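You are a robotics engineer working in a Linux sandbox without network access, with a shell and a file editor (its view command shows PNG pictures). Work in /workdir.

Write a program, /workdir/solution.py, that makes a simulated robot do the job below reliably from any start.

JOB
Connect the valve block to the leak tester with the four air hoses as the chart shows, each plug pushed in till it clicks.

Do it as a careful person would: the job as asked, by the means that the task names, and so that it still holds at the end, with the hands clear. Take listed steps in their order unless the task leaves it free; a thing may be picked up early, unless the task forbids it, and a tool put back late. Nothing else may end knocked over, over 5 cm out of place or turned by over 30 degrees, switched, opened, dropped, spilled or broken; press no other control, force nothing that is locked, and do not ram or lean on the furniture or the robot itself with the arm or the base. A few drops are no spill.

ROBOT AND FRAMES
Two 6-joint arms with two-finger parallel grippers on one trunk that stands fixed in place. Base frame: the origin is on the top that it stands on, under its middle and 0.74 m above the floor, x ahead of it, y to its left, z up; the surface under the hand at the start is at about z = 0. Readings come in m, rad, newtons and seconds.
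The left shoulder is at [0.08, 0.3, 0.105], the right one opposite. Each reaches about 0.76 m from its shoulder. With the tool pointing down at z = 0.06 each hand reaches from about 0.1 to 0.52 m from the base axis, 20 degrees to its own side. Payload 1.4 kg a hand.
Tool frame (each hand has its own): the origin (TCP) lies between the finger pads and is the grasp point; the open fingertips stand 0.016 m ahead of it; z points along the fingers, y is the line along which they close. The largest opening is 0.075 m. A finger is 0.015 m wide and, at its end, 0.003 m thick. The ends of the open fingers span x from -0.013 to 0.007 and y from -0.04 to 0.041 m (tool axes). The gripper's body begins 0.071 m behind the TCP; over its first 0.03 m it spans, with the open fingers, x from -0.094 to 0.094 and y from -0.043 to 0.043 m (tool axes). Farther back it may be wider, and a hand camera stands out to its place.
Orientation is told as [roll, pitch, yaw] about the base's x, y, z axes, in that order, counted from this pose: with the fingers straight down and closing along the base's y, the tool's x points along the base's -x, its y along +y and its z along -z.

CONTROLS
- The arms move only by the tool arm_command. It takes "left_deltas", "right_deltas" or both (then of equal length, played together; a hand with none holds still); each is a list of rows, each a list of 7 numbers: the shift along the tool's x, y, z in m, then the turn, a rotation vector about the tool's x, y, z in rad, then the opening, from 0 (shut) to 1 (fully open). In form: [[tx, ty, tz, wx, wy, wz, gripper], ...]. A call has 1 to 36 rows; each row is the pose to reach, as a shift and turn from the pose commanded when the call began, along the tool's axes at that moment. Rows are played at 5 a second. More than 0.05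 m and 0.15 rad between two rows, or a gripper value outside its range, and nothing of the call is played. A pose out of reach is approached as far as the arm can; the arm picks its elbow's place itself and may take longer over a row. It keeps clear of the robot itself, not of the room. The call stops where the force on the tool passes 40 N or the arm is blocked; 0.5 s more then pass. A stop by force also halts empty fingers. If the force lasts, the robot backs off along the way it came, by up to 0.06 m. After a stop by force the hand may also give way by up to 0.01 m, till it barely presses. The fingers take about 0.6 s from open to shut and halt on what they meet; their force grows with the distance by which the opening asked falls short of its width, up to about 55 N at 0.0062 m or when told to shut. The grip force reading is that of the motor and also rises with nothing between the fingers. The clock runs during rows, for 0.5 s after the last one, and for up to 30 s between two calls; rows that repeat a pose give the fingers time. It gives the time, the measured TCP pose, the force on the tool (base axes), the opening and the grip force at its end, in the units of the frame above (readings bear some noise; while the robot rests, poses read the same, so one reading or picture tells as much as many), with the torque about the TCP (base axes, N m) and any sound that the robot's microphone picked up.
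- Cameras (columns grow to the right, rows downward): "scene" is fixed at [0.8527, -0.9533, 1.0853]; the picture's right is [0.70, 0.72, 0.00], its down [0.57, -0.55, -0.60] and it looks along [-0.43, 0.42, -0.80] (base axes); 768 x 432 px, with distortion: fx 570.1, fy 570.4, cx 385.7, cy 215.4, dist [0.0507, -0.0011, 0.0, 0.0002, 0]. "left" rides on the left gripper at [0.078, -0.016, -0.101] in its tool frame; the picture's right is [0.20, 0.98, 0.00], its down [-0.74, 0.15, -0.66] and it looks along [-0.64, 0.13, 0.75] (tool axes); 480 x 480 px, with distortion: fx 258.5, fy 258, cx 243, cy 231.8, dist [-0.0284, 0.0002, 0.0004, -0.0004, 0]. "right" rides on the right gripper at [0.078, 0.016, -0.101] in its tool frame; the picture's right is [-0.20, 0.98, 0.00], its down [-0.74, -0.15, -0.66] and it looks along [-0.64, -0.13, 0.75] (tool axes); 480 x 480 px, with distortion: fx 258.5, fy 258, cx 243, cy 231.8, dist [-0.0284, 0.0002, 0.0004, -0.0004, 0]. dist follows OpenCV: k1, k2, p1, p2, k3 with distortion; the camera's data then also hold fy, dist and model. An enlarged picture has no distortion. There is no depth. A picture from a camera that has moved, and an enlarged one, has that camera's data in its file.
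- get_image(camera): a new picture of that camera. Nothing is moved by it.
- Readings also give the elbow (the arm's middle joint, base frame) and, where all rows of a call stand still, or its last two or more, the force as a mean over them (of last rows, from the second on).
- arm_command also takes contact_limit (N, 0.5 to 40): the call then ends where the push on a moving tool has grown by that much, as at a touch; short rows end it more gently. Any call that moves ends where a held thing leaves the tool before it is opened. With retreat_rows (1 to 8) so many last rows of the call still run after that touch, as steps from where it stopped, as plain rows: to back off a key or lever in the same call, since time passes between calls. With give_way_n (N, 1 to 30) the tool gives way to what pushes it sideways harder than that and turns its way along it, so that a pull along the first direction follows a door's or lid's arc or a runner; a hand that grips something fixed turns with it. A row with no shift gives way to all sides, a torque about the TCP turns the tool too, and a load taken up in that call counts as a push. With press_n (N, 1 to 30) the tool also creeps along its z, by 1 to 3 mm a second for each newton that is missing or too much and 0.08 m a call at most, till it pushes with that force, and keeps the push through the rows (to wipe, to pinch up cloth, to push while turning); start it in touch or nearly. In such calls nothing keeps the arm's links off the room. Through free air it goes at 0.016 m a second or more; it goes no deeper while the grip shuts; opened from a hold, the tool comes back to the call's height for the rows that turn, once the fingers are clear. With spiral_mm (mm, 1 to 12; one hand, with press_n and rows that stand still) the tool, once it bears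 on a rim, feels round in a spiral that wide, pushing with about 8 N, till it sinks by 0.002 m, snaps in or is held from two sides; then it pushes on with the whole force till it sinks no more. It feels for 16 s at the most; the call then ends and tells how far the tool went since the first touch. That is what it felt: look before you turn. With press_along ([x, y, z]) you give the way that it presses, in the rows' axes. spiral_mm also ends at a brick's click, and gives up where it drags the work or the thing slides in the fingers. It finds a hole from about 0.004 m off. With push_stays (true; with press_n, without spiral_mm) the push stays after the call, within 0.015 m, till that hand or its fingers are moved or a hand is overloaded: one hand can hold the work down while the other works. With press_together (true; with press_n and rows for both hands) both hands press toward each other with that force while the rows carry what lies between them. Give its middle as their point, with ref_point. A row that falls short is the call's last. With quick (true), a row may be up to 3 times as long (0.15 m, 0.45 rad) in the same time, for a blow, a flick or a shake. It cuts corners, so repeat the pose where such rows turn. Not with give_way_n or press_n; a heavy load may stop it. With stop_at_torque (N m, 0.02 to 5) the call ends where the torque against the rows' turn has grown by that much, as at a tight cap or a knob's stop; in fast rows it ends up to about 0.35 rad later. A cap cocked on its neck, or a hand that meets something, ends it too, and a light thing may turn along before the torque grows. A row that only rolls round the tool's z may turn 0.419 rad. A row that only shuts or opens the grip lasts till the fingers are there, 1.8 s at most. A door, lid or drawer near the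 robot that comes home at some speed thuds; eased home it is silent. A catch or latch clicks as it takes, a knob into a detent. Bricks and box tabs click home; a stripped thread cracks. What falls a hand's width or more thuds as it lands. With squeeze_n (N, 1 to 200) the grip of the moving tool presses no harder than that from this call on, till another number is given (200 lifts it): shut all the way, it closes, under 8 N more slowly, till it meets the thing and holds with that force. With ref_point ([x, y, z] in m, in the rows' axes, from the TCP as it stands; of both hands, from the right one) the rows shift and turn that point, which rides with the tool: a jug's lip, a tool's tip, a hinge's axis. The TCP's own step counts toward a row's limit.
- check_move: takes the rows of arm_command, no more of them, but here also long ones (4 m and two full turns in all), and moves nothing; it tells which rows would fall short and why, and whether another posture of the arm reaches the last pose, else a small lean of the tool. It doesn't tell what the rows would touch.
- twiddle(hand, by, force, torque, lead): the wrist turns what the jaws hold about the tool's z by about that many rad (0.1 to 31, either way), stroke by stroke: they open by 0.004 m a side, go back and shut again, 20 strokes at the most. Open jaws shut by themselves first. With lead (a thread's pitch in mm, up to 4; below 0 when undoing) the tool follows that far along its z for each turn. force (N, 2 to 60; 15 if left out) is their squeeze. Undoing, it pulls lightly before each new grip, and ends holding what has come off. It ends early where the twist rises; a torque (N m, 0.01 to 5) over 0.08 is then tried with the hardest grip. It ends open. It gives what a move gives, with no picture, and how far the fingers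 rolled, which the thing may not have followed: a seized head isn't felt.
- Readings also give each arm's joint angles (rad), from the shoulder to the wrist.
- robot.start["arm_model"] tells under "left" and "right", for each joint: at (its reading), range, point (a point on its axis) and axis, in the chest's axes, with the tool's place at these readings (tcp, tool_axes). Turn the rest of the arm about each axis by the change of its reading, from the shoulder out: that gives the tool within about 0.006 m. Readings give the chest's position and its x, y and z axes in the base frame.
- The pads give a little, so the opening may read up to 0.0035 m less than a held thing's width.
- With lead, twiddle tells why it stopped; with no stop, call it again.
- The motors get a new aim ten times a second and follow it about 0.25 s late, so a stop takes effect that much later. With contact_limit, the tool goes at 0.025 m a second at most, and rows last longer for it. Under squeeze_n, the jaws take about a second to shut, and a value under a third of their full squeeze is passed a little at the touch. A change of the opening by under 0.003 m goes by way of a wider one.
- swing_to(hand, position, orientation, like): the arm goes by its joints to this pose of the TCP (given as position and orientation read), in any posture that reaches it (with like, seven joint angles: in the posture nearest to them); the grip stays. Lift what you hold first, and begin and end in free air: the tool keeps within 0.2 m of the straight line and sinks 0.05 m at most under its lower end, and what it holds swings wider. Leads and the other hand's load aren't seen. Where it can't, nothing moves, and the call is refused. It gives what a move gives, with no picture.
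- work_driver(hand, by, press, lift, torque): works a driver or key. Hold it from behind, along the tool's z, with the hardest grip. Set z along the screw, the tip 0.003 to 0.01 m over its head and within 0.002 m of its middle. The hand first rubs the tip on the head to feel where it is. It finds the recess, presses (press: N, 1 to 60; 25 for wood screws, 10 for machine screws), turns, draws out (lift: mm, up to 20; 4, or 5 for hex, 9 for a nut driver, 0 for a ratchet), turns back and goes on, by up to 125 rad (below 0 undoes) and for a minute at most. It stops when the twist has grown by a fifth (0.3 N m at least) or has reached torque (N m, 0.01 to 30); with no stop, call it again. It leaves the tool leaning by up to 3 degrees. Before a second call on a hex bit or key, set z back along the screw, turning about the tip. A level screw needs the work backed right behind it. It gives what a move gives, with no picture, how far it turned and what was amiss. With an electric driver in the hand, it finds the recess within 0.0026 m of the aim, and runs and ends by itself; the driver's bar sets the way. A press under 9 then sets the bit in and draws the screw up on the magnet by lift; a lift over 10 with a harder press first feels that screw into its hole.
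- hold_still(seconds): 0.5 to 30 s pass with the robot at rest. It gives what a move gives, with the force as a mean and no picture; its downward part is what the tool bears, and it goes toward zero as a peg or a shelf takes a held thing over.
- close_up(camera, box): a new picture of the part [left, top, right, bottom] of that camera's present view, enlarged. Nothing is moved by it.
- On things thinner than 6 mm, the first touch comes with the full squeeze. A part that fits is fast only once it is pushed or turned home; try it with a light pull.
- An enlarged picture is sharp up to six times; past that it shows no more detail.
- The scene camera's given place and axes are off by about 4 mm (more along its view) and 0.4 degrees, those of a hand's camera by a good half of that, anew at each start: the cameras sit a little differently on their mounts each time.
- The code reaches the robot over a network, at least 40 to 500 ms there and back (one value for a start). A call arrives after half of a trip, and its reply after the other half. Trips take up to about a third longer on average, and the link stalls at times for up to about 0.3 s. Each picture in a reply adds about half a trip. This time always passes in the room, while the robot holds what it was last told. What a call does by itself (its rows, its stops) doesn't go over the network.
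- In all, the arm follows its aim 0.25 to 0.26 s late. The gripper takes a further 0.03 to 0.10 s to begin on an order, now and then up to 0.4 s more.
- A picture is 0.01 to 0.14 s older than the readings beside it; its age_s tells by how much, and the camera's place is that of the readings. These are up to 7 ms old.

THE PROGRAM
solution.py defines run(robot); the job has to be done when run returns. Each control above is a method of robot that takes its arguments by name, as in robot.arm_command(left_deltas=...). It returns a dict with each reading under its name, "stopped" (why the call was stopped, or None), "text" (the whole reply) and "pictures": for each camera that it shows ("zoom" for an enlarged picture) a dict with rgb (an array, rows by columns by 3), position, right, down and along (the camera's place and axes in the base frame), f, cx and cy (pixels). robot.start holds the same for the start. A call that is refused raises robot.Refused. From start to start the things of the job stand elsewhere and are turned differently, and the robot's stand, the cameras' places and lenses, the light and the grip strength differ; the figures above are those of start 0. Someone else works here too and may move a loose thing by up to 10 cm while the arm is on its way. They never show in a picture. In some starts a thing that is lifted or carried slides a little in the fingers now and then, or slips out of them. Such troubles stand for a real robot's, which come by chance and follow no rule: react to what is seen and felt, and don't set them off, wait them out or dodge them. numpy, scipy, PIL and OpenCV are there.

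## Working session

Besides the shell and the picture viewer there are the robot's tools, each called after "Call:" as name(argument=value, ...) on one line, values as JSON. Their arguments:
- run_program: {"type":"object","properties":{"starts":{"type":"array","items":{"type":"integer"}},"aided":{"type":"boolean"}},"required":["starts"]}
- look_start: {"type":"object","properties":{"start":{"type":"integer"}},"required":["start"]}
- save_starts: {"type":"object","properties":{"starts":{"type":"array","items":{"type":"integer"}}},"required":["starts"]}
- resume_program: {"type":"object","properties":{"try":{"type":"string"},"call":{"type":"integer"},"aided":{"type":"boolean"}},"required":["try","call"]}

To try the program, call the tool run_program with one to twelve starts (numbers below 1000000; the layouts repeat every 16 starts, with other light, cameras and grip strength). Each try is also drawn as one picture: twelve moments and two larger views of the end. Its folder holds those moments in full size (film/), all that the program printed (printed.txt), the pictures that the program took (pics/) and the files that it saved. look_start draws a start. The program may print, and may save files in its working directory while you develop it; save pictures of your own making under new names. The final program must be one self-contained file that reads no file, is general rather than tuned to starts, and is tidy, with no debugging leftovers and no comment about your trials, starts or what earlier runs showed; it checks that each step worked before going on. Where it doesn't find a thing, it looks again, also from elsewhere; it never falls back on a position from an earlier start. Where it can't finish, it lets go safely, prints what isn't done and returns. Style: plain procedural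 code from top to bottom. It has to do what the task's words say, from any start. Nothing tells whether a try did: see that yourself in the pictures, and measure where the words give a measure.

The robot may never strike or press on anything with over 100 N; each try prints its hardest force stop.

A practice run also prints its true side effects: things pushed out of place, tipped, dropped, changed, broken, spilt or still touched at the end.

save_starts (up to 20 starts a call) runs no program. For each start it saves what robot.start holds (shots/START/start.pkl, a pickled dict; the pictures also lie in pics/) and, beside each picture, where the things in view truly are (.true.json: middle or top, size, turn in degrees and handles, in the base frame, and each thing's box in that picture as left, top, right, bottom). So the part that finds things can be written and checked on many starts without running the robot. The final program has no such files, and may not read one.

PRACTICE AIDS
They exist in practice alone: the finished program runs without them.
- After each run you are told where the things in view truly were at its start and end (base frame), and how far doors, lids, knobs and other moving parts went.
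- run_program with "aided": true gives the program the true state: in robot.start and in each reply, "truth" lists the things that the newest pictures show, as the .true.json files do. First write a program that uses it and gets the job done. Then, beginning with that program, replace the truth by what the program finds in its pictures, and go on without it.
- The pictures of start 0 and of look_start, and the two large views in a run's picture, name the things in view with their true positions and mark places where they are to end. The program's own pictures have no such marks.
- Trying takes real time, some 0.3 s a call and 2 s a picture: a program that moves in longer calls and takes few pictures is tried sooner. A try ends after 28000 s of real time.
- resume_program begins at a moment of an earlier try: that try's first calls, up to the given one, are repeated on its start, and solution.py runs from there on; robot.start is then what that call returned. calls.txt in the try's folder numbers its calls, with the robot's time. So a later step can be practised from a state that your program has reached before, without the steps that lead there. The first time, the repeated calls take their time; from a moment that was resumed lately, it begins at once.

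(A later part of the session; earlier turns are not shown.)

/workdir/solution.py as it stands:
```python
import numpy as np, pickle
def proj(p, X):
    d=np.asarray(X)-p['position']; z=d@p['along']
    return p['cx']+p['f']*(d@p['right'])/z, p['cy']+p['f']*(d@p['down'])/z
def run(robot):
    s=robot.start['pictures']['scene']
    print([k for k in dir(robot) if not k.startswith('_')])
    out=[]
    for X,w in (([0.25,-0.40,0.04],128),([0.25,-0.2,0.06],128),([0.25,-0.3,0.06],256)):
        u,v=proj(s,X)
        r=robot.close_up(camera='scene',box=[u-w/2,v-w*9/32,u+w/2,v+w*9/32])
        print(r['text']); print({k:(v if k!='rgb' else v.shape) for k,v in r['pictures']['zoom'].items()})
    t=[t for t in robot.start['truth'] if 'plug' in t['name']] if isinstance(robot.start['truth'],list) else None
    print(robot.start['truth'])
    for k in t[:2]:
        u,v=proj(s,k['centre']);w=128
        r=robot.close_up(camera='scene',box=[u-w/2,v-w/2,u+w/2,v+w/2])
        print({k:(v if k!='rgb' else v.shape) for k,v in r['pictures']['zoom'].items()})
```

View /workdir/runs/002_start2/pics/001_zoom.png

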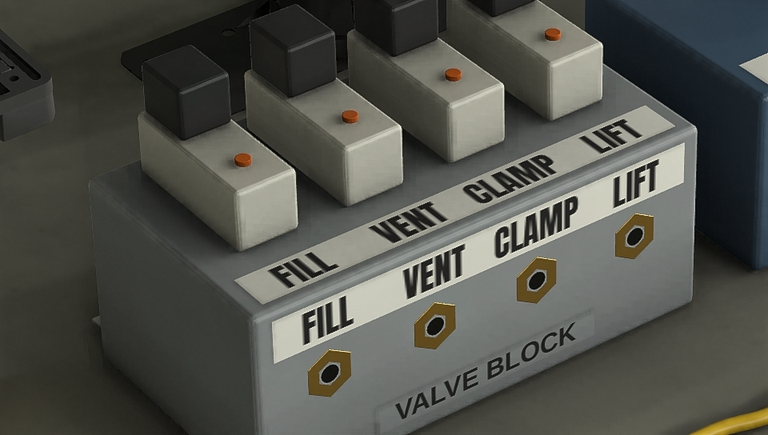

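View /workdir/runs/002_start2/pics/002_zoom.png

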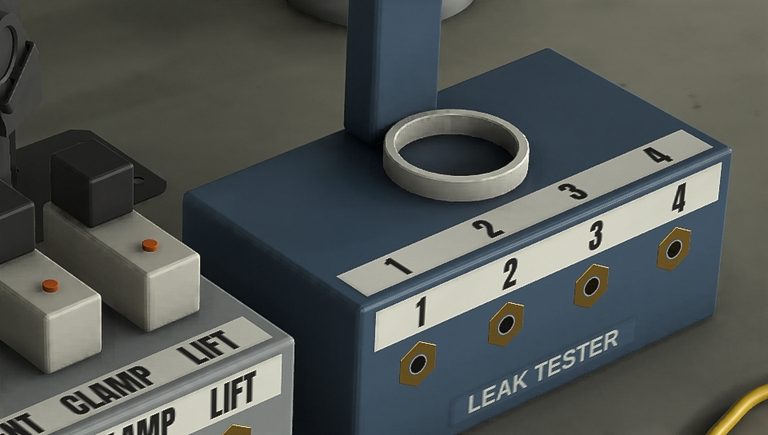

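View /workdir/runs/002_start2/pics/004_zoom.png

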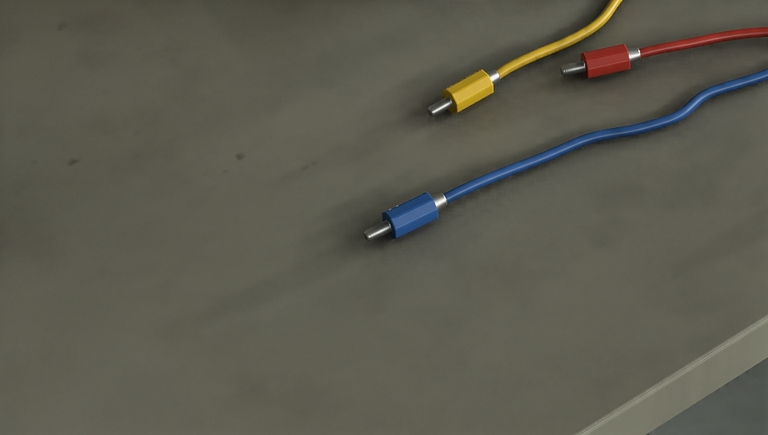

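View /workdir/runs/002_start2/film.png

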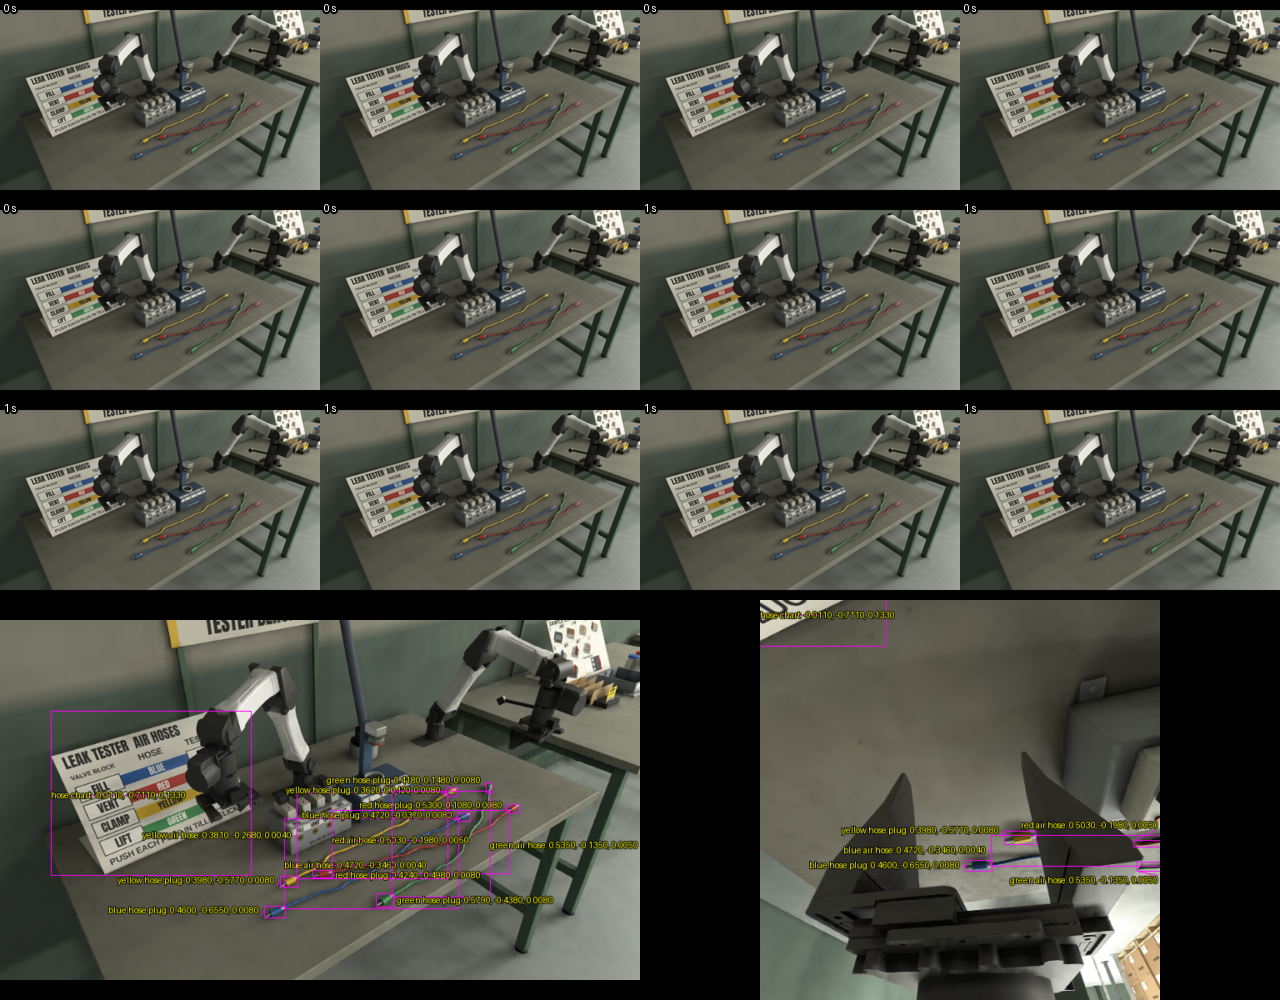

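```bash
mkdir -p /workdir/dev; cd /workdir/dev; cat > kin.py <<'EOF'
import numpy as np, pickle
from scipy.spatial.transform import Rotation as Rot
R0=np.diag([-1.,1,-1])
def rpy2R(o): return Rot.from_euler('xyz',o).as_matrix()@R0
def R2rpy(R): return Rot.from_matrix(R@R0).as_euler('xyz')
def rot(v):
    v=np.asarray(v,float); a=np.linalg.norm(v)
    if a<1e-12: return np.eye(3)
    k=v/a; K=np.array([[0,-k[2],k[1]],[k[2],0,-k[0]],[-k[1],k[0],0]])
    return np.eye(3)+np.sin(a)*K+(1-np.cos(a))*K@K
IDX=[0,1,3,4,5,6]
def model(start,hand):
    m=start['arm_model'][hand]; c=np.array(start['chest position'])
    ax=np.array(m['axis'])[IDX]; ax/=np.linalg.norm(ax,axis=1)[:,None]
    return dict(at=np.array(m['at'])[IDX],rng=np.array(m['range'])[IDX],pt=np.array(m['point'])[IDX]+c,ax=ax,tcp=np.array(m['tcp'])+c,R=Rot.from_matrix(np.array(m['tool_axes']).T).as_matrix())
def fk(m,q):
    R=np.eye(3);t=np.zeros(3);P=[];A=[]
    for i in range(6):
        P.append(R@m['pt'][i]+t);A.append(R@m['ax'][i])
        Ri=rot(m['ax'][i]*(q[i]-m['at'][i]))
        t=t+R@(m['pt'][i]-Ri@m['pt'][i]);R=R@Ri
    p=R@m['tcp']+t;P=np.array(P);A=np.array(A)
    J=np.vstack([np.cross(A,p-P).T,A.T])
    return p,R@m['R'],J,P
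def ik(m,p,R,q=None,margin=0.05,n=60):
    lo=m['rng'][:,0]+margin;hi=m['rng'][:,1]-margin
    if q is None:
        q=np.array([0,0.8,1.3,1.0,1.57,0.]); d=p-m['pt'][0]; q[0]=np.arctan2(d[1],d[0])*m['ax'][0][2]
    q=q.copy()
    for _ in range(n):
        pp,RR,J,_P=fk(m,q)
        e=np.r_[p-pp,Rot.from_matrix(R@RR.T).as_rotvec()*0.2];J=J*np.array([1,1,1,.2,.2,.2])[:,None]
        if np.linalg.norm(e)<1e-4:break
        dq=np.linalg.solve(J.T@J+1e-4*np.eye(6),J.T@e)
        dq*=min(1,0.5/np.abs(dq).max())
        q=np.clip(q+dq,lo,hi)
    return q,np.linalg.norm(e)
EOF
python3 - <<'EOF'
from kin import *
s=pickle.load(open('../shots/0/start.pkl','rb'))
m=model(s,'right')
def grasp(head,pitch,roll):
    # head: heading of plug tip
    return rot([0,0,head-np.pi])@rot([roll,0,0])@rot([0,pitch,0])@R0
for pitch in (0,15,20,25,30):
    print('insert pitch',pitch)
    for y in (-0.5,-0.4,-0.3,-0.2,-0.1):
        out=[]
        for x,z in ((0.30,0.04),(0.36,0.04),(0.36,0.09)):
            q,e=ik(m,np.array([x,y,z]),grasp(np.pi,np.radians(pitch),0));out.append((np.round(q[[2,3,4,5]],2).tolist(),round(e,3)))
        print('  ',y,out)
for pitch in (20,):
  for head,ys in ((-90,(-0.75,-0.7,-0.65,-0.6,-0.55,-0.5,-0.45)),(90,(-0.15,-0.1,-0.05,0,0.05,0.1,0.15))):
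    print('pick',head,'(yaw misalignment, roll)')
    for y in ys:
        row=[]
        for x in (0.33,0.4,0.45,0.5,0.55,0.6):
            best=None
            for c,dy,ro in sorted((abs(dy)+abs(ro),dy,ro) for dy in range(0,50,5) for ro in range(0,50,5)):
                sg=np.sign(head)
                q,e=ik(m,np.array([x,y,0.016]),grasp(np.radians(head+sg*dy),np.radians(pitch),np.radians(-ro*sg)),n=25)
                if e<1e-3: best=(dy,ro);break
            row.append(best)
        print('  ',y,row)
EOF
```

```text
insert pitch 0
   -0.5 [([1.78, 1.03, 1.57, -0.61], np.float64(0.0)), ([1.5, 1.12, 1.57, -0.53], np.float64(0.0)), ([1.34, 1.3, 1.57, -0.53], np.float64(0.0))]
   -0.4 [([1.99, 0.99, 1.57, -0.34], np.float64(0.0)), ([1.72, 1.05, 1.57, -0.28], np.float64(0.0)), ([1.57, 1.24, 1.57, -0.28], np.float64(0.0))]
   -0.3 [([2.06, 0.98, 1.57, 0.0], np.float64(0.0)), ([1.79, 1.03, 1.57, 0.0], np.float64(0.0)), ([1.64, 1.22, 1.57, 0.0], np.float64(0.0))]
   -0.2 [([1.99, 0.99, 1.57, 0.34], np.float64(0.0)), ([1.72, 1.05, 1.57, 0.28], np.float64(0.0)), ([1.57, 1.24, 1.57, 0.28], np.float64(0.0))]
   -0.1 [([1.78, 1.03, 1.57, 0.61], np.float64(0.0)), ([1.5, 1.12, 1.57, 0.53], np.float64(0.0)), ([1.34, 1.3, 1.57, 0.53], np.float64(0.0))]
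insert pitch 15
   -0.5 [([1.55, 1.27, 1.71, -0.54], np.float64(0.0)), ([1.19, 1.42, 1.69, -0.46], np.float64(0.0)), ([1.0, 1.49, 1.69, -0.46], np.float64(0.043))]
   -0.4 [([1.77, 1.23, 1.65, -0.29], np.float64(0.0)), ([1.44, 1.34, 1.64, -0.25], np.float64(0.0)), ([1.29, 1.49, 1.64, -0.25], np.float64(0.013))]
   -0.3 [([1.84, 1.22, 1.57, 0.0], np.float64(0.0)), ([1.52, 1.32, 1.57, 0.0], np.float64(0.0)), ([1.37, 1.49, 1.57, 0.0], np.float64(0.006))]
   -0.2 [([1.77, 1.23, 1.49, 0.29], np.float64(0.0)), ([1.44, 1.34, 1.51, 0.25], np.float64(0.0)), ([1.29, 1.49, 1.51, 0.25], np.float64(0.013))]
   -0.1 [([1.55, 1.27, 1.43, 0.54], np.float64(0.0)), ([1.19, 1.42, 1.45, 0.46], np.float64(0.0)), ([1.0, 1.49, 1.45, 0.46], np.float64(0.043))]
insert pitch 20
   -0.5 [([1.47, 1.36, 1.75, -0.51], np.float64(0.0)), ([1.08, 1.49, 1.72, -0.44], np.float64(0.015)), ([0.8, 1.49, 1.73, -0.44], np.float64(0.094))]
   -0.4 [([1.69, 1.31, 1.67, -0.27], np.float64(0.0)), ([1.34, 1.44, 1.65, -0.23], np.float64(0.0)), ([1.17, 1.49, 1.65, -0.23], np.float64(0.047))]
   -0.3 [([1.77, 1.3, 1.57, 0.0], np.float64(0.0)), ([1.42, 1.42, 1.57, 0.0], np.float64(0.0)), ([1.27, 1.49, 1.57, 0.0], np.float64(0.038))]
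   -0.2 [([1.69, 1.31, 1.47, 0.27], np.float64(0.0)), ([1.34, 1.44, 1.49, 0.23], np.float64(0.0)), ([1.17, 1.49, 1.49, 0.23], np.float64(0.047))]
   -0.1 [([1.47, 1.36, 1.4, 0.51], np.float64(0.0)), ([1.08, 1.49, 1.42, 0.44], np.float64(0.015)), ([0.8, 1.49, 1.42, 0.44], np.float64(0.094))]
insert pitch 25
   -0.5 [([1.39, 1.44, 1.78, -0.48], np.float64(0.0)), ([0.92, 1.49, 1.76, -0.42], np.float64(0.056)), ([0.25, 1.49, 1.76, -0.42], np.float64(0.19))]
   -0.4 [([1.62, 1.39, 1.69, -0.25], np.float64(0.0)), ([1.24, 1.49, 1.67, -0.22], np.float64(0.019)), ([1.02, 1.49, 1.67, -0.22], np.float64(0.09))]
   -0.3 [([1.7, 1.37, 1.57, 0.0], np.float64(0.0)), ([1.32, 1.49, 1.57, 0.0], np.float64(0.011)), ([1.14, 1.49, 1.57, 0.0], np.float64(0.077))]
   -0.2 [([1.62, 1.39, 1.45, 0.25], np.float64(0.0)), ([1.24, 1.49, 1.47, 0.22], np.float64(0.019)), ([1.02, 1.49, 1.47, 0.22], np.float64(0.09))]
   -0.1 [([1.39, 1.44, 1.36, 0.48], np.float64(0.0)), ([0.92, 1.49, 1.38, 0.42], np.float64(0.056)), ([0.27, 1.49, 1.38, 0.42], np.float64(0.186))]
insert pitch 30
   -0.5 [([1.31, 1.49, 1.82, -0.45], np.float64(0.013)), ([0.63, 1.49, 1.79, -0.39], np.float64(0.126)), ([0.36, 1.49, 1.79, -0.39], np.float64(0.149))]
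   -0.4 [([1.55, 1.47, 1.7, -0.24], np.float64(0.0)), ([1.11, 1.49, 1.69, -0.2], np.float64(0.056)), ([0.7, 1.49, 1.69, -0.2], np.float64(0.169))]
   -0.3 [([1.63, 1.45, 1.57, 0.0], np.float64(0.0)), ([1.21, 1.49, 1.57, 0.0], np.float64(0.045)), ([0.94, 1.49, 1.57, 0.0], np.float64(0.129))]
   -0.2 [([1.55, 1.47, 1.44, 0.24], np.float64(0.0)), ([1.11, 1.49, 1.45, 0.2], np.float64(0.056)), ([0.7, 1.49, 1.45, 0.2], np.float64(0.169))]
   -0.1 [([1.31, 1.49, 1.33, 0.45], np.float64(0.013)), ([0.63, 1.49, 1.35, 0.39], np.float64(0.126)), ([0.36, 1.49, 1.35, 0.39], np.float64(0.149))]
pick -90 (yaw misalignment, roll)
   -0.75 [(25, 5), (20, 0), None, None, None, None]
   -0.7 [(25, 0), (20, 0), (15, 0), None, None, None]
   -0.65 [(20, 0), (15, 0), (10, 0), None, None, None]
   -0.6 [(15, 0), (10, 0), (5, 0), (5, 0), None, None]
   -0.55 [(5, 0), (0, 5), (0, 0), (0, 0), (0, 0), None]
   -0.5 [(0, 0), (0, 0), (0, 0), (0, 0), (0, 0), None]
   -0.45 [(0, 0), (0, 0), (0, 0), (0, 0), (0, 0), None]
pick 90 (yaw misalignment, roll)
   -0.15 [(0, 0), (0, 0), (0, 0), (0, 0), (0, 0), None]
   -0.1 [(0, 0), (0, 0), (0, 0), (0, 0), (0, 0), None]
   -0.05 [(5, 0), (0, 5), (0, 0), (0, 0), (0, 0), None]
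   0 [(15, 0), (10, 0), (5, 0), (5, 0), None, None]
   0.05 [(20, 0), (15, 0), (10, 0), None, None, None]
   0.1 [(25, 0), (20, 0), (15, 0), None, None, None]
   0.15 [(25, 5), (20, 0), None, None, None, None]
```

```bash
cd /workdir/dev; cat > base.py <<'EOF'
import time, pickle
import numpy as np, cv2
from scipy.spatial.transform import Rotation as Rot
R0=np.diag([-1.,1,-1])
def rpy2R(o): return Rot.from_euler('xyz',o).as_matrix()@R0
def R2rpy(R): return Rot.from_matrix(R@R0).as_euler('xyz')
def rot(v): return Rot.from_rotvec(np.asarray(v,float)).as_matrix()
def grasp(head,pitch,roll=0):
    return rot([0,0,head-np.pi])@rot([roll,0,0])@rot([0,pitch,0])@R0
def proj(p, X):
    d=np.asarray(X)-p['position']; z=d@p['along']
    x=(d@p['right'])/z; y=(d@p['down'])/z
    if 'dist' in p:
        r2=x*x+y*y; k=1+p['dist'][0]*r2+p['dist'][1]*r2*r2; x=x*k; y=y*k
    return np.stack([p['cx']+p['f']*x, p['cy']+p.get('fy',p['f'])*y],-1)
def zoom_on(robot,s,pts,pad=6):
    uv=proj(s,np.array(pts)); lo=uv.min(0)-pad; hi=uv.max(0)+pad
    H,W=s['rgb'].shape[:2]
    w=max(hi[0]-lo[0],(hi[1]-lo[1])*W/H,W/6); w=min(w,W); h=w*H/W; c=(lo+hi)/2
    l=np.clip(c[0]-w/2,0,W-w); t=np.clip(c[1]-h/2,0,H-h)
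    return robot.close_up(camera='scene',box=[float(l),float(t),float(l+w),float(t+h)])['pictures']['zoom']
class A: pass
def init(robot):
    a=A(); a.robot=robot; a.last=robot.start
    a.cmd={h:[np.array(robot.start[h+'_position']),rpy2R(robot.start[h+'_orientation'])] for h in('left','right')}
    a.g={'left':1.,'right':1.}
    return a
def meas(a,h='right'): return np.array(a.last[h+'_position']),rpy2R(a.last[h+'_orientation'])
def go(a,way,h='right',g=None,step=0.04,astep=0.13,hold=0,**kw):
    p0,Rc=a.cmd[h]; rows=[]; poses=[]; p,R=p0,Rc
    if g is not None: a.g[h]=g
    for q,Q in way:
        q=np.array(q,float); Q=R if Q is None else Q
        w=Rot.from_matrix(R.T@Q).as_rotvec()
        n=int(max(1,np.ceil(np.linalg.norm(q-p)/step),np.ceil(np.linalg.norm(w)/astep)))
        for i in range(1,n+1): poses.append((p+(q-p)*i/n,R@rot(w*i/n)))
        p,R=q,Q
    poses+= [poses[-1]]*hold
    while poses:
        part,poses=poses[:36],poses[36:]
        p0,Rc=a.cmd[h]
        rows=[[*map(float,Rc.T@(q-p0)),*map(float,Rot.from_matrix(Rc.T@Q).as_rotvec()),float(a.g[h])] for q,Q in part]
        t=time.time()
        r=a.robot.arm_command(**{h+'_deltas':rows},**kw); a.last=r; a.cmd[h]=list(part[-1])
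        mp,mR=meas(a,h)
        print('go t=%.1f real %.1f'%(r['clock'],time.time()-t),'cmd',a.cmd[h][0].round(4),'err mm',((mp-a.cmd[h][0])*1000).round(1),'deg',np.degrees(Rot.from_matrix(mR@a.cmd[h][1].T).as_rotvec()).round(1),'F',r[h+'_force'],'open',r[h+'_opening'],r[h+'_grasp_force'],r['stopped'],list(r['pictures']))
    return r
EOF
cat > e1.py <<'EOF'
def run(robot):
    a=init(robot); s=robot.start['pictures']['scene']
    p,R=meas(a)
    out={}
    go(a,[([p[0],p[1],0.13],None),([0.36,-0.6,0.15],None)] if p[1]<-0.5 else [([0.36,-0.3,0.15],None)])
    r=go(a,[([0.40,-0.1,0.2],grasp(np.pi,0))])
    print(r['text'])
    out['chart']=zoom_on(robot,s,[[x,y,z] for x in(-0.1,0.22) for y in (-0.95,-0.42) for z in (0,0.27)])
    out['valve']=zoom_on(robot,s,[[x,y,z] for x in(0.22,0.32) for y in (-0.5,-0.3) for z in (0,0.08)],0)
    r=go(a,[([0.36,-0.6,0.2],grasp(np.pi,0))])
    out['tester']=zoom_on(robot,s,[[x,y,z] for x in(0.22,0.32) for y in (-0.3,-0.1) for z in (0,0.08)],0)
    out['both']=zoom_on(robot,s,[[x,y,z] for x in(0.15,0.32) for y in (-0.5,-0.1) for z in (0,0.22)],0)
    pickle.dump(out,open('out.pkl','wb'))
EOF
cat base.py e1.py > ../solution.py
```

```text
(no output)
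```

Call:
run_program(starts=[0,1])

```text
start 0: the program ran to its end; ended at 7 s after 7 calls; force stops 0; side effects: none; picture: runs/003_start0/film.png
truly, at the start (base frame, m): blue air hose middle [0.467, -0.223, 0.004]; blue hose plug middle [0.424, -0.528, 0.008], turned 178.0 degrees; blue hose plug middle [0.462, 0.086, 0.008], turned -157.0 degrees; red air hose middle [0.433, -0.186, 0.005]; red hose plug middle [0.512, -0.483, 0.008], turned 41.0 degrees; red hose plug middle [0.392, 0.119, 0.008], turned -171.0 degrees; yellow air hose middle [0.335, -0.406, 0.004]; yellow hose plug middle [0.319, -0.715, 0.008], turned -179.0 degrees; yellow hose plug middle [0.35, -0.096, 0.008], turned -180.0 degrees; green air hose middle [0.529, -0.272, 0.004]; green hose plug middle [0.52, -0.582, 0.008], turned -165.0 degrees; green hose plug middle [0.535, 0.038, 0.008], turned -164.0 degrees; hose chart middle [0.072, -0.74, 0.133], turned 83.0 degrees
truly, at the end (base frame, m): blue air hose middle [0.467, -0.223, 0.004]; blue hose plug middle [0.424, -0.528, 0.008], turned 178.0 degrees; blue hose plug middle [0.462, 0.086, 0.008], turned -157.0 degrees; red air hose middle [0.433, -0.186, 0.005]; red hose plug middle [0.512, -0.483, 0.008], turned 41.0 degrees; red hose plug middle [0.392, 0.119, 0.008], turned -171.0 degrees; yellow air hose middle [0.335, -0.406, 0.004]; yellow hose plug middle [0.319, -0.715, 0.008], turned -179.0 degrees; yellow hose plug middle [0.35, -0.096, 0.008], turned -180.0 degrees; green air hose middle [0.529, -0.272, 0.004]; green hose plug middle [0.52, -0.582, 0.008], turned -165.0 degrees; green hose plug middle [0.535, 0.038, 0.008], turned -164.0 degrees; hose chart middle [0.072, -0.74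, 0.133], turned 83.0 degrees
go t=1.5 real 1.2 cmd [ 0.36 -0.6   0.15] err mm [-85.8 -18.4  -7.9] deg [-0.8 -0.7  1.3] F [-2.6, 4.0, -2.4] open 0.0749 0.1 None []
go t=4.3 real 2.1 cmd [ 0.4 -0.1  0.2] err mm [ -97.  -113.4  -24.4] deg [ 0.2 -0.5  1.4] F [-2.5, 0.0, -2.8] open 0.0749 0.1 None []
clock: 4.3
left_position: [0.3977, 0.2927, 0.1083]
left_orientation: [-0.016, 0.011, 0.004]
left_force: [-0.9, 0.0, -0.6]
left_torque: [0.03, -0.02, 0.0]
left_opening: 0.075
left_grasp_force: 0.1
left_joint angles: [0.012, 0.438, 0.0, 1.356, 1.358, 1.555, 0.014]
left_elbow: [0.194, 0.2979, 0.3438]
right_position: [0.303, -0.2134, 0.1756]
right_orientation: [0.004, -0.008, 0.025]
right_force: [-2.5, 0.0, -2.8]
right_torque: [0.0, -0.03, 0.02]
right_opening: 0.0749
right_grasp_force: 0.1
right_joint angles: [0.295, 0.115, 0.0, 1.499, 1.517, 1.569, 0.272]
right_elbow: [0.1078, -0.2849, 0.3654]
right hand out of reach, approached as far as the arm can: row 11 (row 11: joint 4 at its end (1 is at the shoulder); short by 0.019 m and 0.0 rad)
right joints allow a turn about the tool's z of: [1.745, -2.443]
chest position: [-0.0, -0.0, 0.1051]
chest axes: [[1.0, 0.0, 0.0], [0.0, 1.0, 0.0], [0.0, 0.0, 1.0]]
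go t=6.8 real 2.0 cmd [ 0.36 -0.6   0.2 ] err mm [-82.1  99.4 -27.5] deg [-0.7 -0.4 -1.7] F [-2.0, 1.0, -2.9] open 0.0749 0.0 None []

start 1: the program ran to its end; ended at 8 s after 7 calls; force stops 0; side effects: none; picture: runs/003_start1/film.png
truly, at the start (base frame, m): blue air hose middle [0.379, -0.203, 0.004]; blue hose plug middle [0.369, -0.513, 0.008], turned -179.0 degrees; blue hose plug middle [0.391, 0.106, 0.008], turned -177.0 degrees; red air hose middle [0.485, -0.396, 0.005]; red hose plug middle [0.47, -0.703, 0.008], turned -9.0 degrees; red hose plug middle [0.537, -0.092, 0.008], turned -176.0 degrees; yellow air hose middle [0.414, -0.318, 0.004]; yellow hose plug middle [0.412, -0.627, 0.008], turned -164.0 degrees; yellow hose plug middle [0.467, -0.015, 0.008], turned 71.0 degrees; green air hose middle [0.488, -0.28, 0.004]; green hose plug middle [0.534, -0.586, 0.008], turned -173.0 degrees; green hose plug middle [0.444, 0.025, 0.008], turned -77.0 degrees; hose chart middle [-0.016, -0.663, 0.133], turned 85.0 degrees
truly, at the end (base frame, m): blue air hose middle [0.379, -0.203, 0.004]; blue hose plug middle [0.369, -0.513, 0.008], turned -179.0 degrees; blue hose plug middle [0.391, 0.106, 0.008], turned -177.0 degrees; red air hose middle [0.485, -0.396, 0.005]; red hose plug middle [0.47, -0.703, 0.008], turned -9.0 degrees; red hose plug middle [0.537, -0.092, 0.008], turned -176.0 degrees; yellow air hose middle [0.414, -0.318, 0.004]; yellow hose plug middle [0.412, -0.627, 0.008], turned -164.0 degrees; yellow hose plug middle [0.467, -0.015, 0.008], turned 71.0 degrees; green air hose middle [0.488, -0.28, 0.004]; green hose plug middle [0.534, -0.586, 0.008], turned -173.0 degrees; green hose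 plug middle [0.444, 0.025, 0.008], turned -77.0 degrees; hose chart middle [-0.016, -0.663, 0.133], turned 85.0 degrees
go t=1.5 real 1.5 cmd [ 0.36 -0.6   0.15] err mm [-81.1 -14.5  -7.6] deg [-1.3 -1.1  1.4] F [-3.4, 3.6, -2.8] open 0.075 0.0 None []
go t=4.5 real 2.7 cmd [ 0.4 -0.1  0.2] err mm [-89.8 -90.  -24.5] deg [ 0.5 -0.7  1. ] F [-2.7, -1.0, -3.0] open 0.075 0.1 None []
clock: 4.5
left_position: [0.3974, 0.2934, 0.1142]
left_orientation: [-0.012, 0.009, 0.003]
left_force: [0.4, -0.4, 0.2]
left_torque: [-0.02, -0.01, 0.0]
left_opening: 0.075
left_grasp_force: 0.1
left_joint angles: [0.01, 0.436, 0.0, 1.335, 1.379, 1.559, 0.016]
left_elbow: [0.1951, 0.3014, 0.3458]
right_position: [0.3102, -0.19, 0.1755]
right_orientation: [0.009, -0.012, 0.017]
right_force: [-2.7, -1.0, -3.0]
right_torque: [0.02, -0.04, 0.05]
right_opening: 0.075
right_grasp_force: 0.1
right_joint angles: [0.358, 0.166, 0.0, 1.442, 1.52, 1.566, 0.34]
right_elbow: [0.1192, -0.2781, 0.3635]
right hand out of reach, approached as far as the arm can: row 12 (row 12: joint 4 at its end (1 is at the shoulder); short by 0.039 m and 0.0 rad)
right joints allow a turn about the tool's z of: [1.745, -2.618]
chest position: [-0.0, -0.0, 0.1049]
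chest axes: [[1.0, 0.0, 0.0], [0.0, 1.0, 0.0], [0.0, 0.0, 1.0]]
go t=7.3 real 2.2 cmd [ 0.36 -0.6   0.2 ] err mm [-75.8 113.8 -24.6] deg [-1.3 -0.7 -2. ] F [-1.7, 1.6, -2.7] open 0.075 0.0 None []
```

```bash
cd /workdir; ls runs runs/*start1 runs/*start1/pics; ls
```

```text
runs:
002_start2
003_start0
003_start1

runs/003_start1:
calls.txt
film
film.png
out.pkl
pics
printed.txt
solution.py

runs/003_start1/pics:
000_left.json
000_left.png
000_right.json
000_right.png
000_scene.json
000_scene.png
003_zoom.json
003_zoom.png
004_zoom.json
004_zoom.png
007_zoom.json
007_zoom.png
008_zoom.json
008_zoom.png
dev
pics
runs
shots
solution.py
start0
view
```

```bash
cd /workdir; cat > dev/mont.py <<'EOF'
import sys,cv2,numpy as np
def mont(ims,out,cols=2,w=None):
    ims=[cv2.imread(i) if isinstance(i,str) else i for i in ims]
    if w: ims=[cv2.resize(i,(w,int(round(i.shape[0]*w/i.shape[1]))),interpolation=cv2.INTER_AREA if i.shape[1]>w else cv2.INTER_CUBIC) for i in ims]
    H=max(i.shape[0] for i in ims);W=max(i.shape[1] for i in ims)
    rows=(len(ims)+cols-1)//cols
    M=np.zeros((rows*H,cols*W,3),np.uint8)
    for k,i in enumerate(ims):
        if i.ndim==2:i=cv2.cvtColor(i,cv2.COLOR_GRAY2BGR)
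        M[k//cols*H:k//cols*H+i.shape[0],k%cols*W:k%cols*W+i.shape[1]]=i
    cv2.imwrite(out,M)
if __name__=='__main__':
    mont(sys.argv[4:],sys.argv[1],int(sys.argv[2]),int(sys.argv[3]) or None)
EOF
python3 dev/mont.py view/a.png 2 0 runs/003_start1/pics/00[3478]_zoom.png
```

```text
(no output)
```

View /workdir/view/a.png

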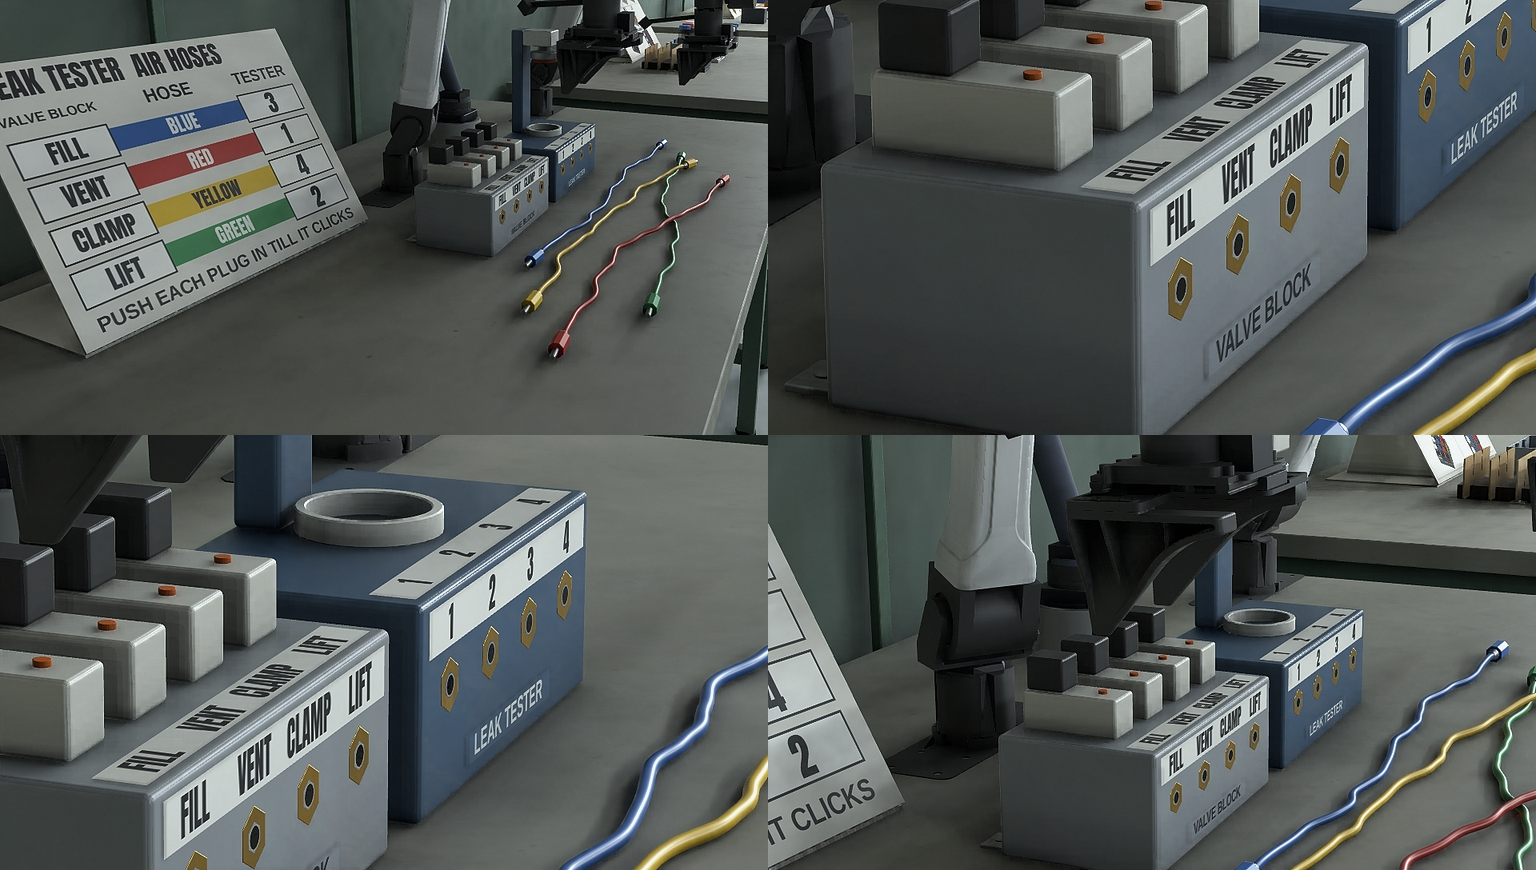

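```bash
cd /workdir/dev; cat >> base.py <<'EOF'
IDX=[0,1,3,4,5,6]
def model(start,hand):
    m=start['arm_model'][hand]; c=np.array(start['chest position'])
    ax=np.array(m['axis'])[IDX]; ax/=np.linalg.norm(ax,axis=1)[:,None]
    return dict(at=np.array(m['at'])[IDX],rng=np.array(m['range'])[IDX],pt=np.array(m['point'])[IDX]+c,ax=ax,tcp=np.array(m['tcp'])+c,R=Rot.from_matrix(np.array(m['tool_axes']).T).as_matrix())
def fk(m,q):
    R=np.eye(3);t=np.zeros(3);P=[];A=[]
    for i in range(6):
        P.append(R@m['pt'][i]+t);A.append(R@m['ax'][i])
        Ri=rot(m['ax'][i]*(q[i]-m['at'][i]))
        t=t+R@(m['pt'][i]-Ri@m['pt'][i]);R=R@Ri
    p=R@m['tcp']+t;P=np.array(P);A=np.array(A)
    J=np.vstack([np.cross(A,p-P).T,A.T])
    return p,R@m['R'],J,P
def ik(m,p,R,q=None,margin=0.05,n=60):
    lo=m['rng'][:,0]+margin;hi=m['rng'][:,1]-margin
    if q is None:
        q=np.array([0,0.8,1.3,1.0,1.57,0.]); d=p-m['pt'][0]; q[0]=np.arctan2(d[1],d[0])*m['ax'][0][2]
    q=q.copy()
    for _ in range(n):
        pp,RR,J,_P=fk(m,q)
        e=np.r_[p-pp,Rot.from_matrix(R@RR.T).as_rotvec()*0.2];J=J*np.array([1,1,1,.2,.2,.2])[:,None]
        if np.linalg.norm(e)<1e-4:break
        dq=np.linalg.solve(J.T@J+1e-4*np.eye(6),J.T@e)
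        dq*=min(1,0.5/np.abs(dq).max())
        q=np.clip(q+dq,lo,hi)
    return q,np.linalg.norm(e)
def jgo(a,targets,h='right',**kw):
    m=model(a.robot.start,h); q,_=ik(m,*a.cmd[h],margin=0.0); way=[]
    for p,R in targets:
        q1,e=ik(m,np.array(p,float),R)
        if e>1e-3: print('unreachable',p,e)
        n=int(np.ceil(np.abs(q1-q).max()/0.08))
        for i in range(1,n+1): way.append(fk(m,q+(q1-q)*i/n)[:2])
        q=q1
    r=go(a,way,h,step=0.048,astep=0.145,**kw)
    qm=np.array(r[h+'_joint angles'])[IDX]; pp,RR,_,_=fk(m,qm)
    print('   dq mrad',((qm-q)*1000).round(0),'fk-meas',((pp-meas(a,h)[0])*1000).round(1))
    return r
D=np.radians
EOF
cat > e2.py <<'EOF'
def run(robot):
    a=init(robot); s=robot.start['pictures']['scene']
    out={}
    p,R=meas(a)
    jgo(a,([([0.3,-0.6,0.16],grasp(np.pi-.7,D(-10)))] if p[1]<-0.5 else [])+[([0.48,-0.4,0.2],grasp(np.pi-.2,D(-35))),([0.48,0.0,0.28],grasp(np.pi+.6,D(-50)))])
    out['chart']=zoom_on(robot,s,[[x,y,z] for x in(-0.1,0.22) for y in (-0.95,-0.42) for z in (0,0.27)])
    out['valve']=zoom_on(robot,s,[[x,y,z] for x in(0.22,0.32) for y in (-0.5,-0.3) for z in (0,0.08)],0)
    out['tester']=zoom_on(robot,s,[[x,y,z] for x in(0.22,0.32) for y in (-0.3,-0.1) for z in (0,0.08)],0)
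    out['both']=zoom_on(robot,s,[[x,y,z] for x in(0.15,0.32) for y in (-0.5,-0.1) for z in (0,0.22)],0)
    out['scene']=robot.get_image(camera='scene')['pictures']['scene']
    out['right']=robot.get_image(camera='right')['pictures']['right']
    pickle.dump(out,open('out.pkl','wb'))
EOF
cat base.py e2.py > ../solution.py
```

```text
(no output)
```

Call:
run_program(starts=[0,2,3,5])

```text
start 0: the program ran to its end; ended at 8 s after 7 calls; force stops 0; side effects: none; picture: runs/004_start0/film.png
truly, at the start (base frame, m): blue air hose middle [0.467, -0.223, 0.004]; blue hose plug middle [0.424, -0.528, 0.008], turned 178.0 degrees; blue hose plug middle [0.462, 0.086, 0.008], turned -157.0 degrees; red air hose middle [0.433, -0.186, 0.005]; red hose plug middle [0.512, -0.483, 0.008], turned 41.0 degrees; red hose plug middle [0.392, 0.119, 0.008], turned -171.0 degrees; yellow air hose middle [0.335, -0.406, 0.004]; yellow hose plug middle [0.319, -0.715, 0.008], turned -179.0 degrees; yellow hose plug middle [0.35, -0.096, 0.008], turned -180.0 degrees; green air hose middle [0.529, -0.272, 0.004]; green hose plug middle [0.52, -0.582, 0.008], turned -165.0 degrees; green hose plug middle [0.535, 0.038, 0.008], turned -164.0 degrees; hose chart middle [0.072, -0.74, 0.133], turned 83.0 degrees
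truly, at the end (base frame, m): blue air hose middle [0.467, -0.223, 0.004]; blue hose plug middle [0.424, -0.528, 0.008], turned 178.0 degrees; blue hose plug middle [0.462, 0.086, 0.008], turned -157.0 degrees; red air hose middle [0.433, -0.186, 0.005]; red hose plug middle [0.512, -0.483, 0.008], turned 41.0 degrees; red hose plug middle [0.392, 0.119, 0.008], turned -171.0 degrees; yellow air hose middle [0.335, -0.406, 0.004]; yellow hose plug middle [0.319, -0.715, 0.008], turned -179.0 degrees; yellow hose plug middle [0.35, -0.096, 0.008], turned -180.0 degrees; green air hose middle [0.529, -0.272, 0.004]; green hose plug middle [0.52, -0.582, 0.008], turned -165.0 degrees; green hose plug middle [0.535, 0.038, 0.008], turned -164.0 degrees
go t=7.1 real 4.4 cmd [ 0.48 -0.    0.28] err mm [-5.1 -1.2 -0.9] deg [-0.2  0.2  1.2] F [-1.9, -0.5, -1.8] open 0.0749 0.1 None []
   dq mrad [ -0. -24.  38.  -9. -17. -14.] fk-meas [-0.   0.1  0. ]

start 2: the program ran to its end; ended at 8 s after 7 calls; force stops 0; side effects: none; picture: runs/004_start2/film.png
truly, at the start (base frame, m): blue air hose middle [0.472, -0.346, 0.004]; blue hose plug middle [0.46, -0.655, 0.008], turned -176.0 degrees; blue hose plug middle [0.472, -0.037, 0.008], turned 178.0 degrees; red air hose middle [0.503, -0.198, 0.005]; red hose plug middle [0.424, -0.498, 0.008], turned 139.0 degrees; red hose plug middle [0.53, 0.108, 0.008], turned -165.0 degrees; yellow air hose middle [0.381, -0.268, 0.004]; yellow hose plug middle [0.398, -0.577, 0.008], turned -173.0 degrees; yellow hose plug middle [0.362, 0.042, 0.008], turned -173.0 degrees; green air hose middle [0.535, -0.135, 0.005]; green hose plug middle [0.579, -0.438, 0.008], turned -171.0 degrees; green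 hose plug middle [0.418, 0.148, 0.008], turned 19.0 degrees; hose chart middle [-0.011, -0.711, 0.133], turned 94.0 degrees
truly, at the end (base frame, m): blue air hose middle [0.472, -0.346, 0.004]; blue hose plug middle [0.46, -0.655, 0.008], turned -176.0 degrees; blue hose plug middle [0.472, -0.037, 0.008], turned 178.0 degrees; red air hose middle [0.503, -0.198, 0.005]; red hose plug middle [0.424, -0.498, 0.008], turned 139.0 degrees; red hose plug middle [0.53, 0.108, 0.008], turned -165.0 degrees; yellow air hose middle [0.381, -0.268, 0.004]; yellow hose plug middle [0.398, -0.577, 0.008], turned -173.0 degrees; yellow hose plug middle [0.362, 0.042, 0.008], turned -173.0 degrees; green air hose middle [0.535, -0.135, 0.005]; green hose plug middle [0.579, -0.438, 0.008], turned -171.0 degrees; green hose plug middle [0.418, 0.148, 0.008], turned 19.0 degrees
go t=7.1 real 3.9 cmd [ 0.48 -0.    0.28] err mm [-4.8  0.4  4.5] deg [ 0.4 -0.4  1.1] F [-4.6, -2.1, -3.7] open 0.0748 0.1 None []
   dq mrad [  2. -24.  22. -10. -14.  -9.] fk-meas [ 0.2 -0.3  0.8]

start 3: the program ran to its end; ended at 8 s after 7 calls; force stops 0; side effects: none; picture: runs/004_start3/film.png
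truly, at the start (base frame, m): blue air hose middle [0.338, -0.187, 0.004]; blue hose plug middle [0.345, -0.497, 0.008], turned -175.0 degrees; blue hose plug middle [0.332, 0.123, 0.008], turned -173.0 degrees; red air hose middle [0.446, -0.253, 0.005]; red hose plug middle [0.431, -0.561, 0.008], turned -18.0 degrees; red hose plug middle [0.439, 0.056, 0.008], turned -172.0 degrees; yellow air hose middle [0.438, -0.323, 0.007]; yellow hose plug middle [0.48, -0.629, 0.008], turned 6.0 degrees; yellow hose plug middle [0.376, -0.02, 0.008], turned -165.0 degrees; green air hose middle [0.493, -0.167, 0.004]; green hose plug middle [0.504, -0.477, 0.008], turned -174.0 degrees; green hose plug middle [0.481, 0.143, 0.008], turned -172.0 degrees; hose chart middle [0.06, -0.682, 0.133], turned 99.0 degrees
truly, at the end (base frame, m): blue air hose middle [0.338, -0.187, 0.004]; blue hose plug middle [0.345, -0.497, 0.008], turned -175.0 degrees; blue hose plug middle [0.332, 0.123, 0.008], turned -173.0 degrees; red air hose middle [0.446, -0.253, 0.005]; red hose plug middle [0.431, -0.561, 0.008], turned -18.0 degrees; red hose plug middle [0.439, 0.056, 0.008], turned -172.0 degrees; yellow air hose middle [0.438, -0.323, 0.007]; yellow hose plug middle [0.48, -0.629, 0.008], turned 6.0 degrees; yellow hose plug middle [0.376, -0.02, 0.008], turned -165.0 degrees; green air hose middle [0.493, -0.167, 0.004]; green hose plug middle [0.504, -0.477, 0.008], turned -174.0 degrees; green hose plug middle [0.481, 0.143, 0.008], turned -172.0 degrees
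go t=7.1 real 4.1 cmd [ 0.48 -0.    0.28] err mm [-3.1 -0.3  7.1] deg [ 0.8 -1.   1.2] F [-4.5, -2.2, -4.1] open 0.0751 0.0 None []
   dq mrad [ -2. -27.  25. -19. -17. -13.] fk-meas [ 0.  -0.3  0. ]

start 5: the program ran to its end; ended at 5 s after 7 calls; force stops 0; side effects: none; picture: runs/004_start5/film.png
truly, at the start (base frame, m): blue air hose middle [0.35, -0.232, 0.004]; blue hose plug middle [0.341, -0.542, 0.008], turned -178.0 degrees; blue hose plug middle [0.361, 0.078, 0.008], turned -176.0 degrees; red air hose middle [0.58, -0.381, 0.004]; red hose plug middle [0.589, -0.691, 0.008], turned -177.0 degrees; red hose plug middle [0.573, -0.071, 0.008], turned -176.0 degrees; yellow air hose middle [0.391, -0.301, 0.004]; yellow hose plug middle [0.35, -0.608, 0.008], turned 176.0 degrees; yellow hose plug middle [0.431, 0.007, 0.008], turned 176.0 degrees; green air hose middle [0.479, -0.324, 0.004]; green hose plug middle [0.466, -0.633, 0.008], turned -178.0 degrees; green hose plug middle [0.492, -0.014, 0.008], turned -177.0 degrees
truly, at the end (base frame, m): blue air hose middle [0.35, -0.232, 0.004]; blue hose plug middle [0.341, -0.542, 0.008], turned -178.0 degrees; blue hose plug middle [0.361, 0.078, 0.008], turned -176.0 degrees; red air hose middle [0.58, -0.381, 0.004]; red hose plug middle [0.589, -0.691, 0.008], turned -177.0 degrees; red hose plug middle [0.573, -0.071, 0.008], turned -176.0 degrees; yellow air hose middle [0.391, -0.301, 0.004]; yellow hose plug middle [0.35, -0.608, 0.008], turned 176.0 degrees; yellow hose plug middle [0.431, 0.007, 0.008], turned 176.0 degrees; green air hose middle [0.479, -0.324, 0.004]; green hose plug middle [0.466, -0.633, 0.008], turned -178.0 degrees; green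 hose plug middle [0.492, -0.014, 0.008], turned -177.0 degrees
go t=4.1 real 2.9 cmd [ 0.48 -0.    0.28] err mm [-8.5 -3.6  2.6] deg [-0.2  0.1  1.2] F [-3.5, -1.7, -3.1] open 0.0751 0.1 None []
   dq mrad [ -0. -41.  51.  -6. -16. -14.] fk-meas [-0.  -0.2 -0.1]
```

```bash
cd /workdir; python3 - <<'EOF'
import pickle,cv2,numpy as np,sys
sys.path.insert(0,'dev')
from mont import mont
ims=[]
for i in (0,2,3,5):
    o=pickle.load(open(f'runs/004_start{i}/out.pkl','rb'))
    ims+= [o['both']['rgb'][:,:,::-1]]
mont(ims,'view/a.png',2)
EOF
```

```text
(no output)
```

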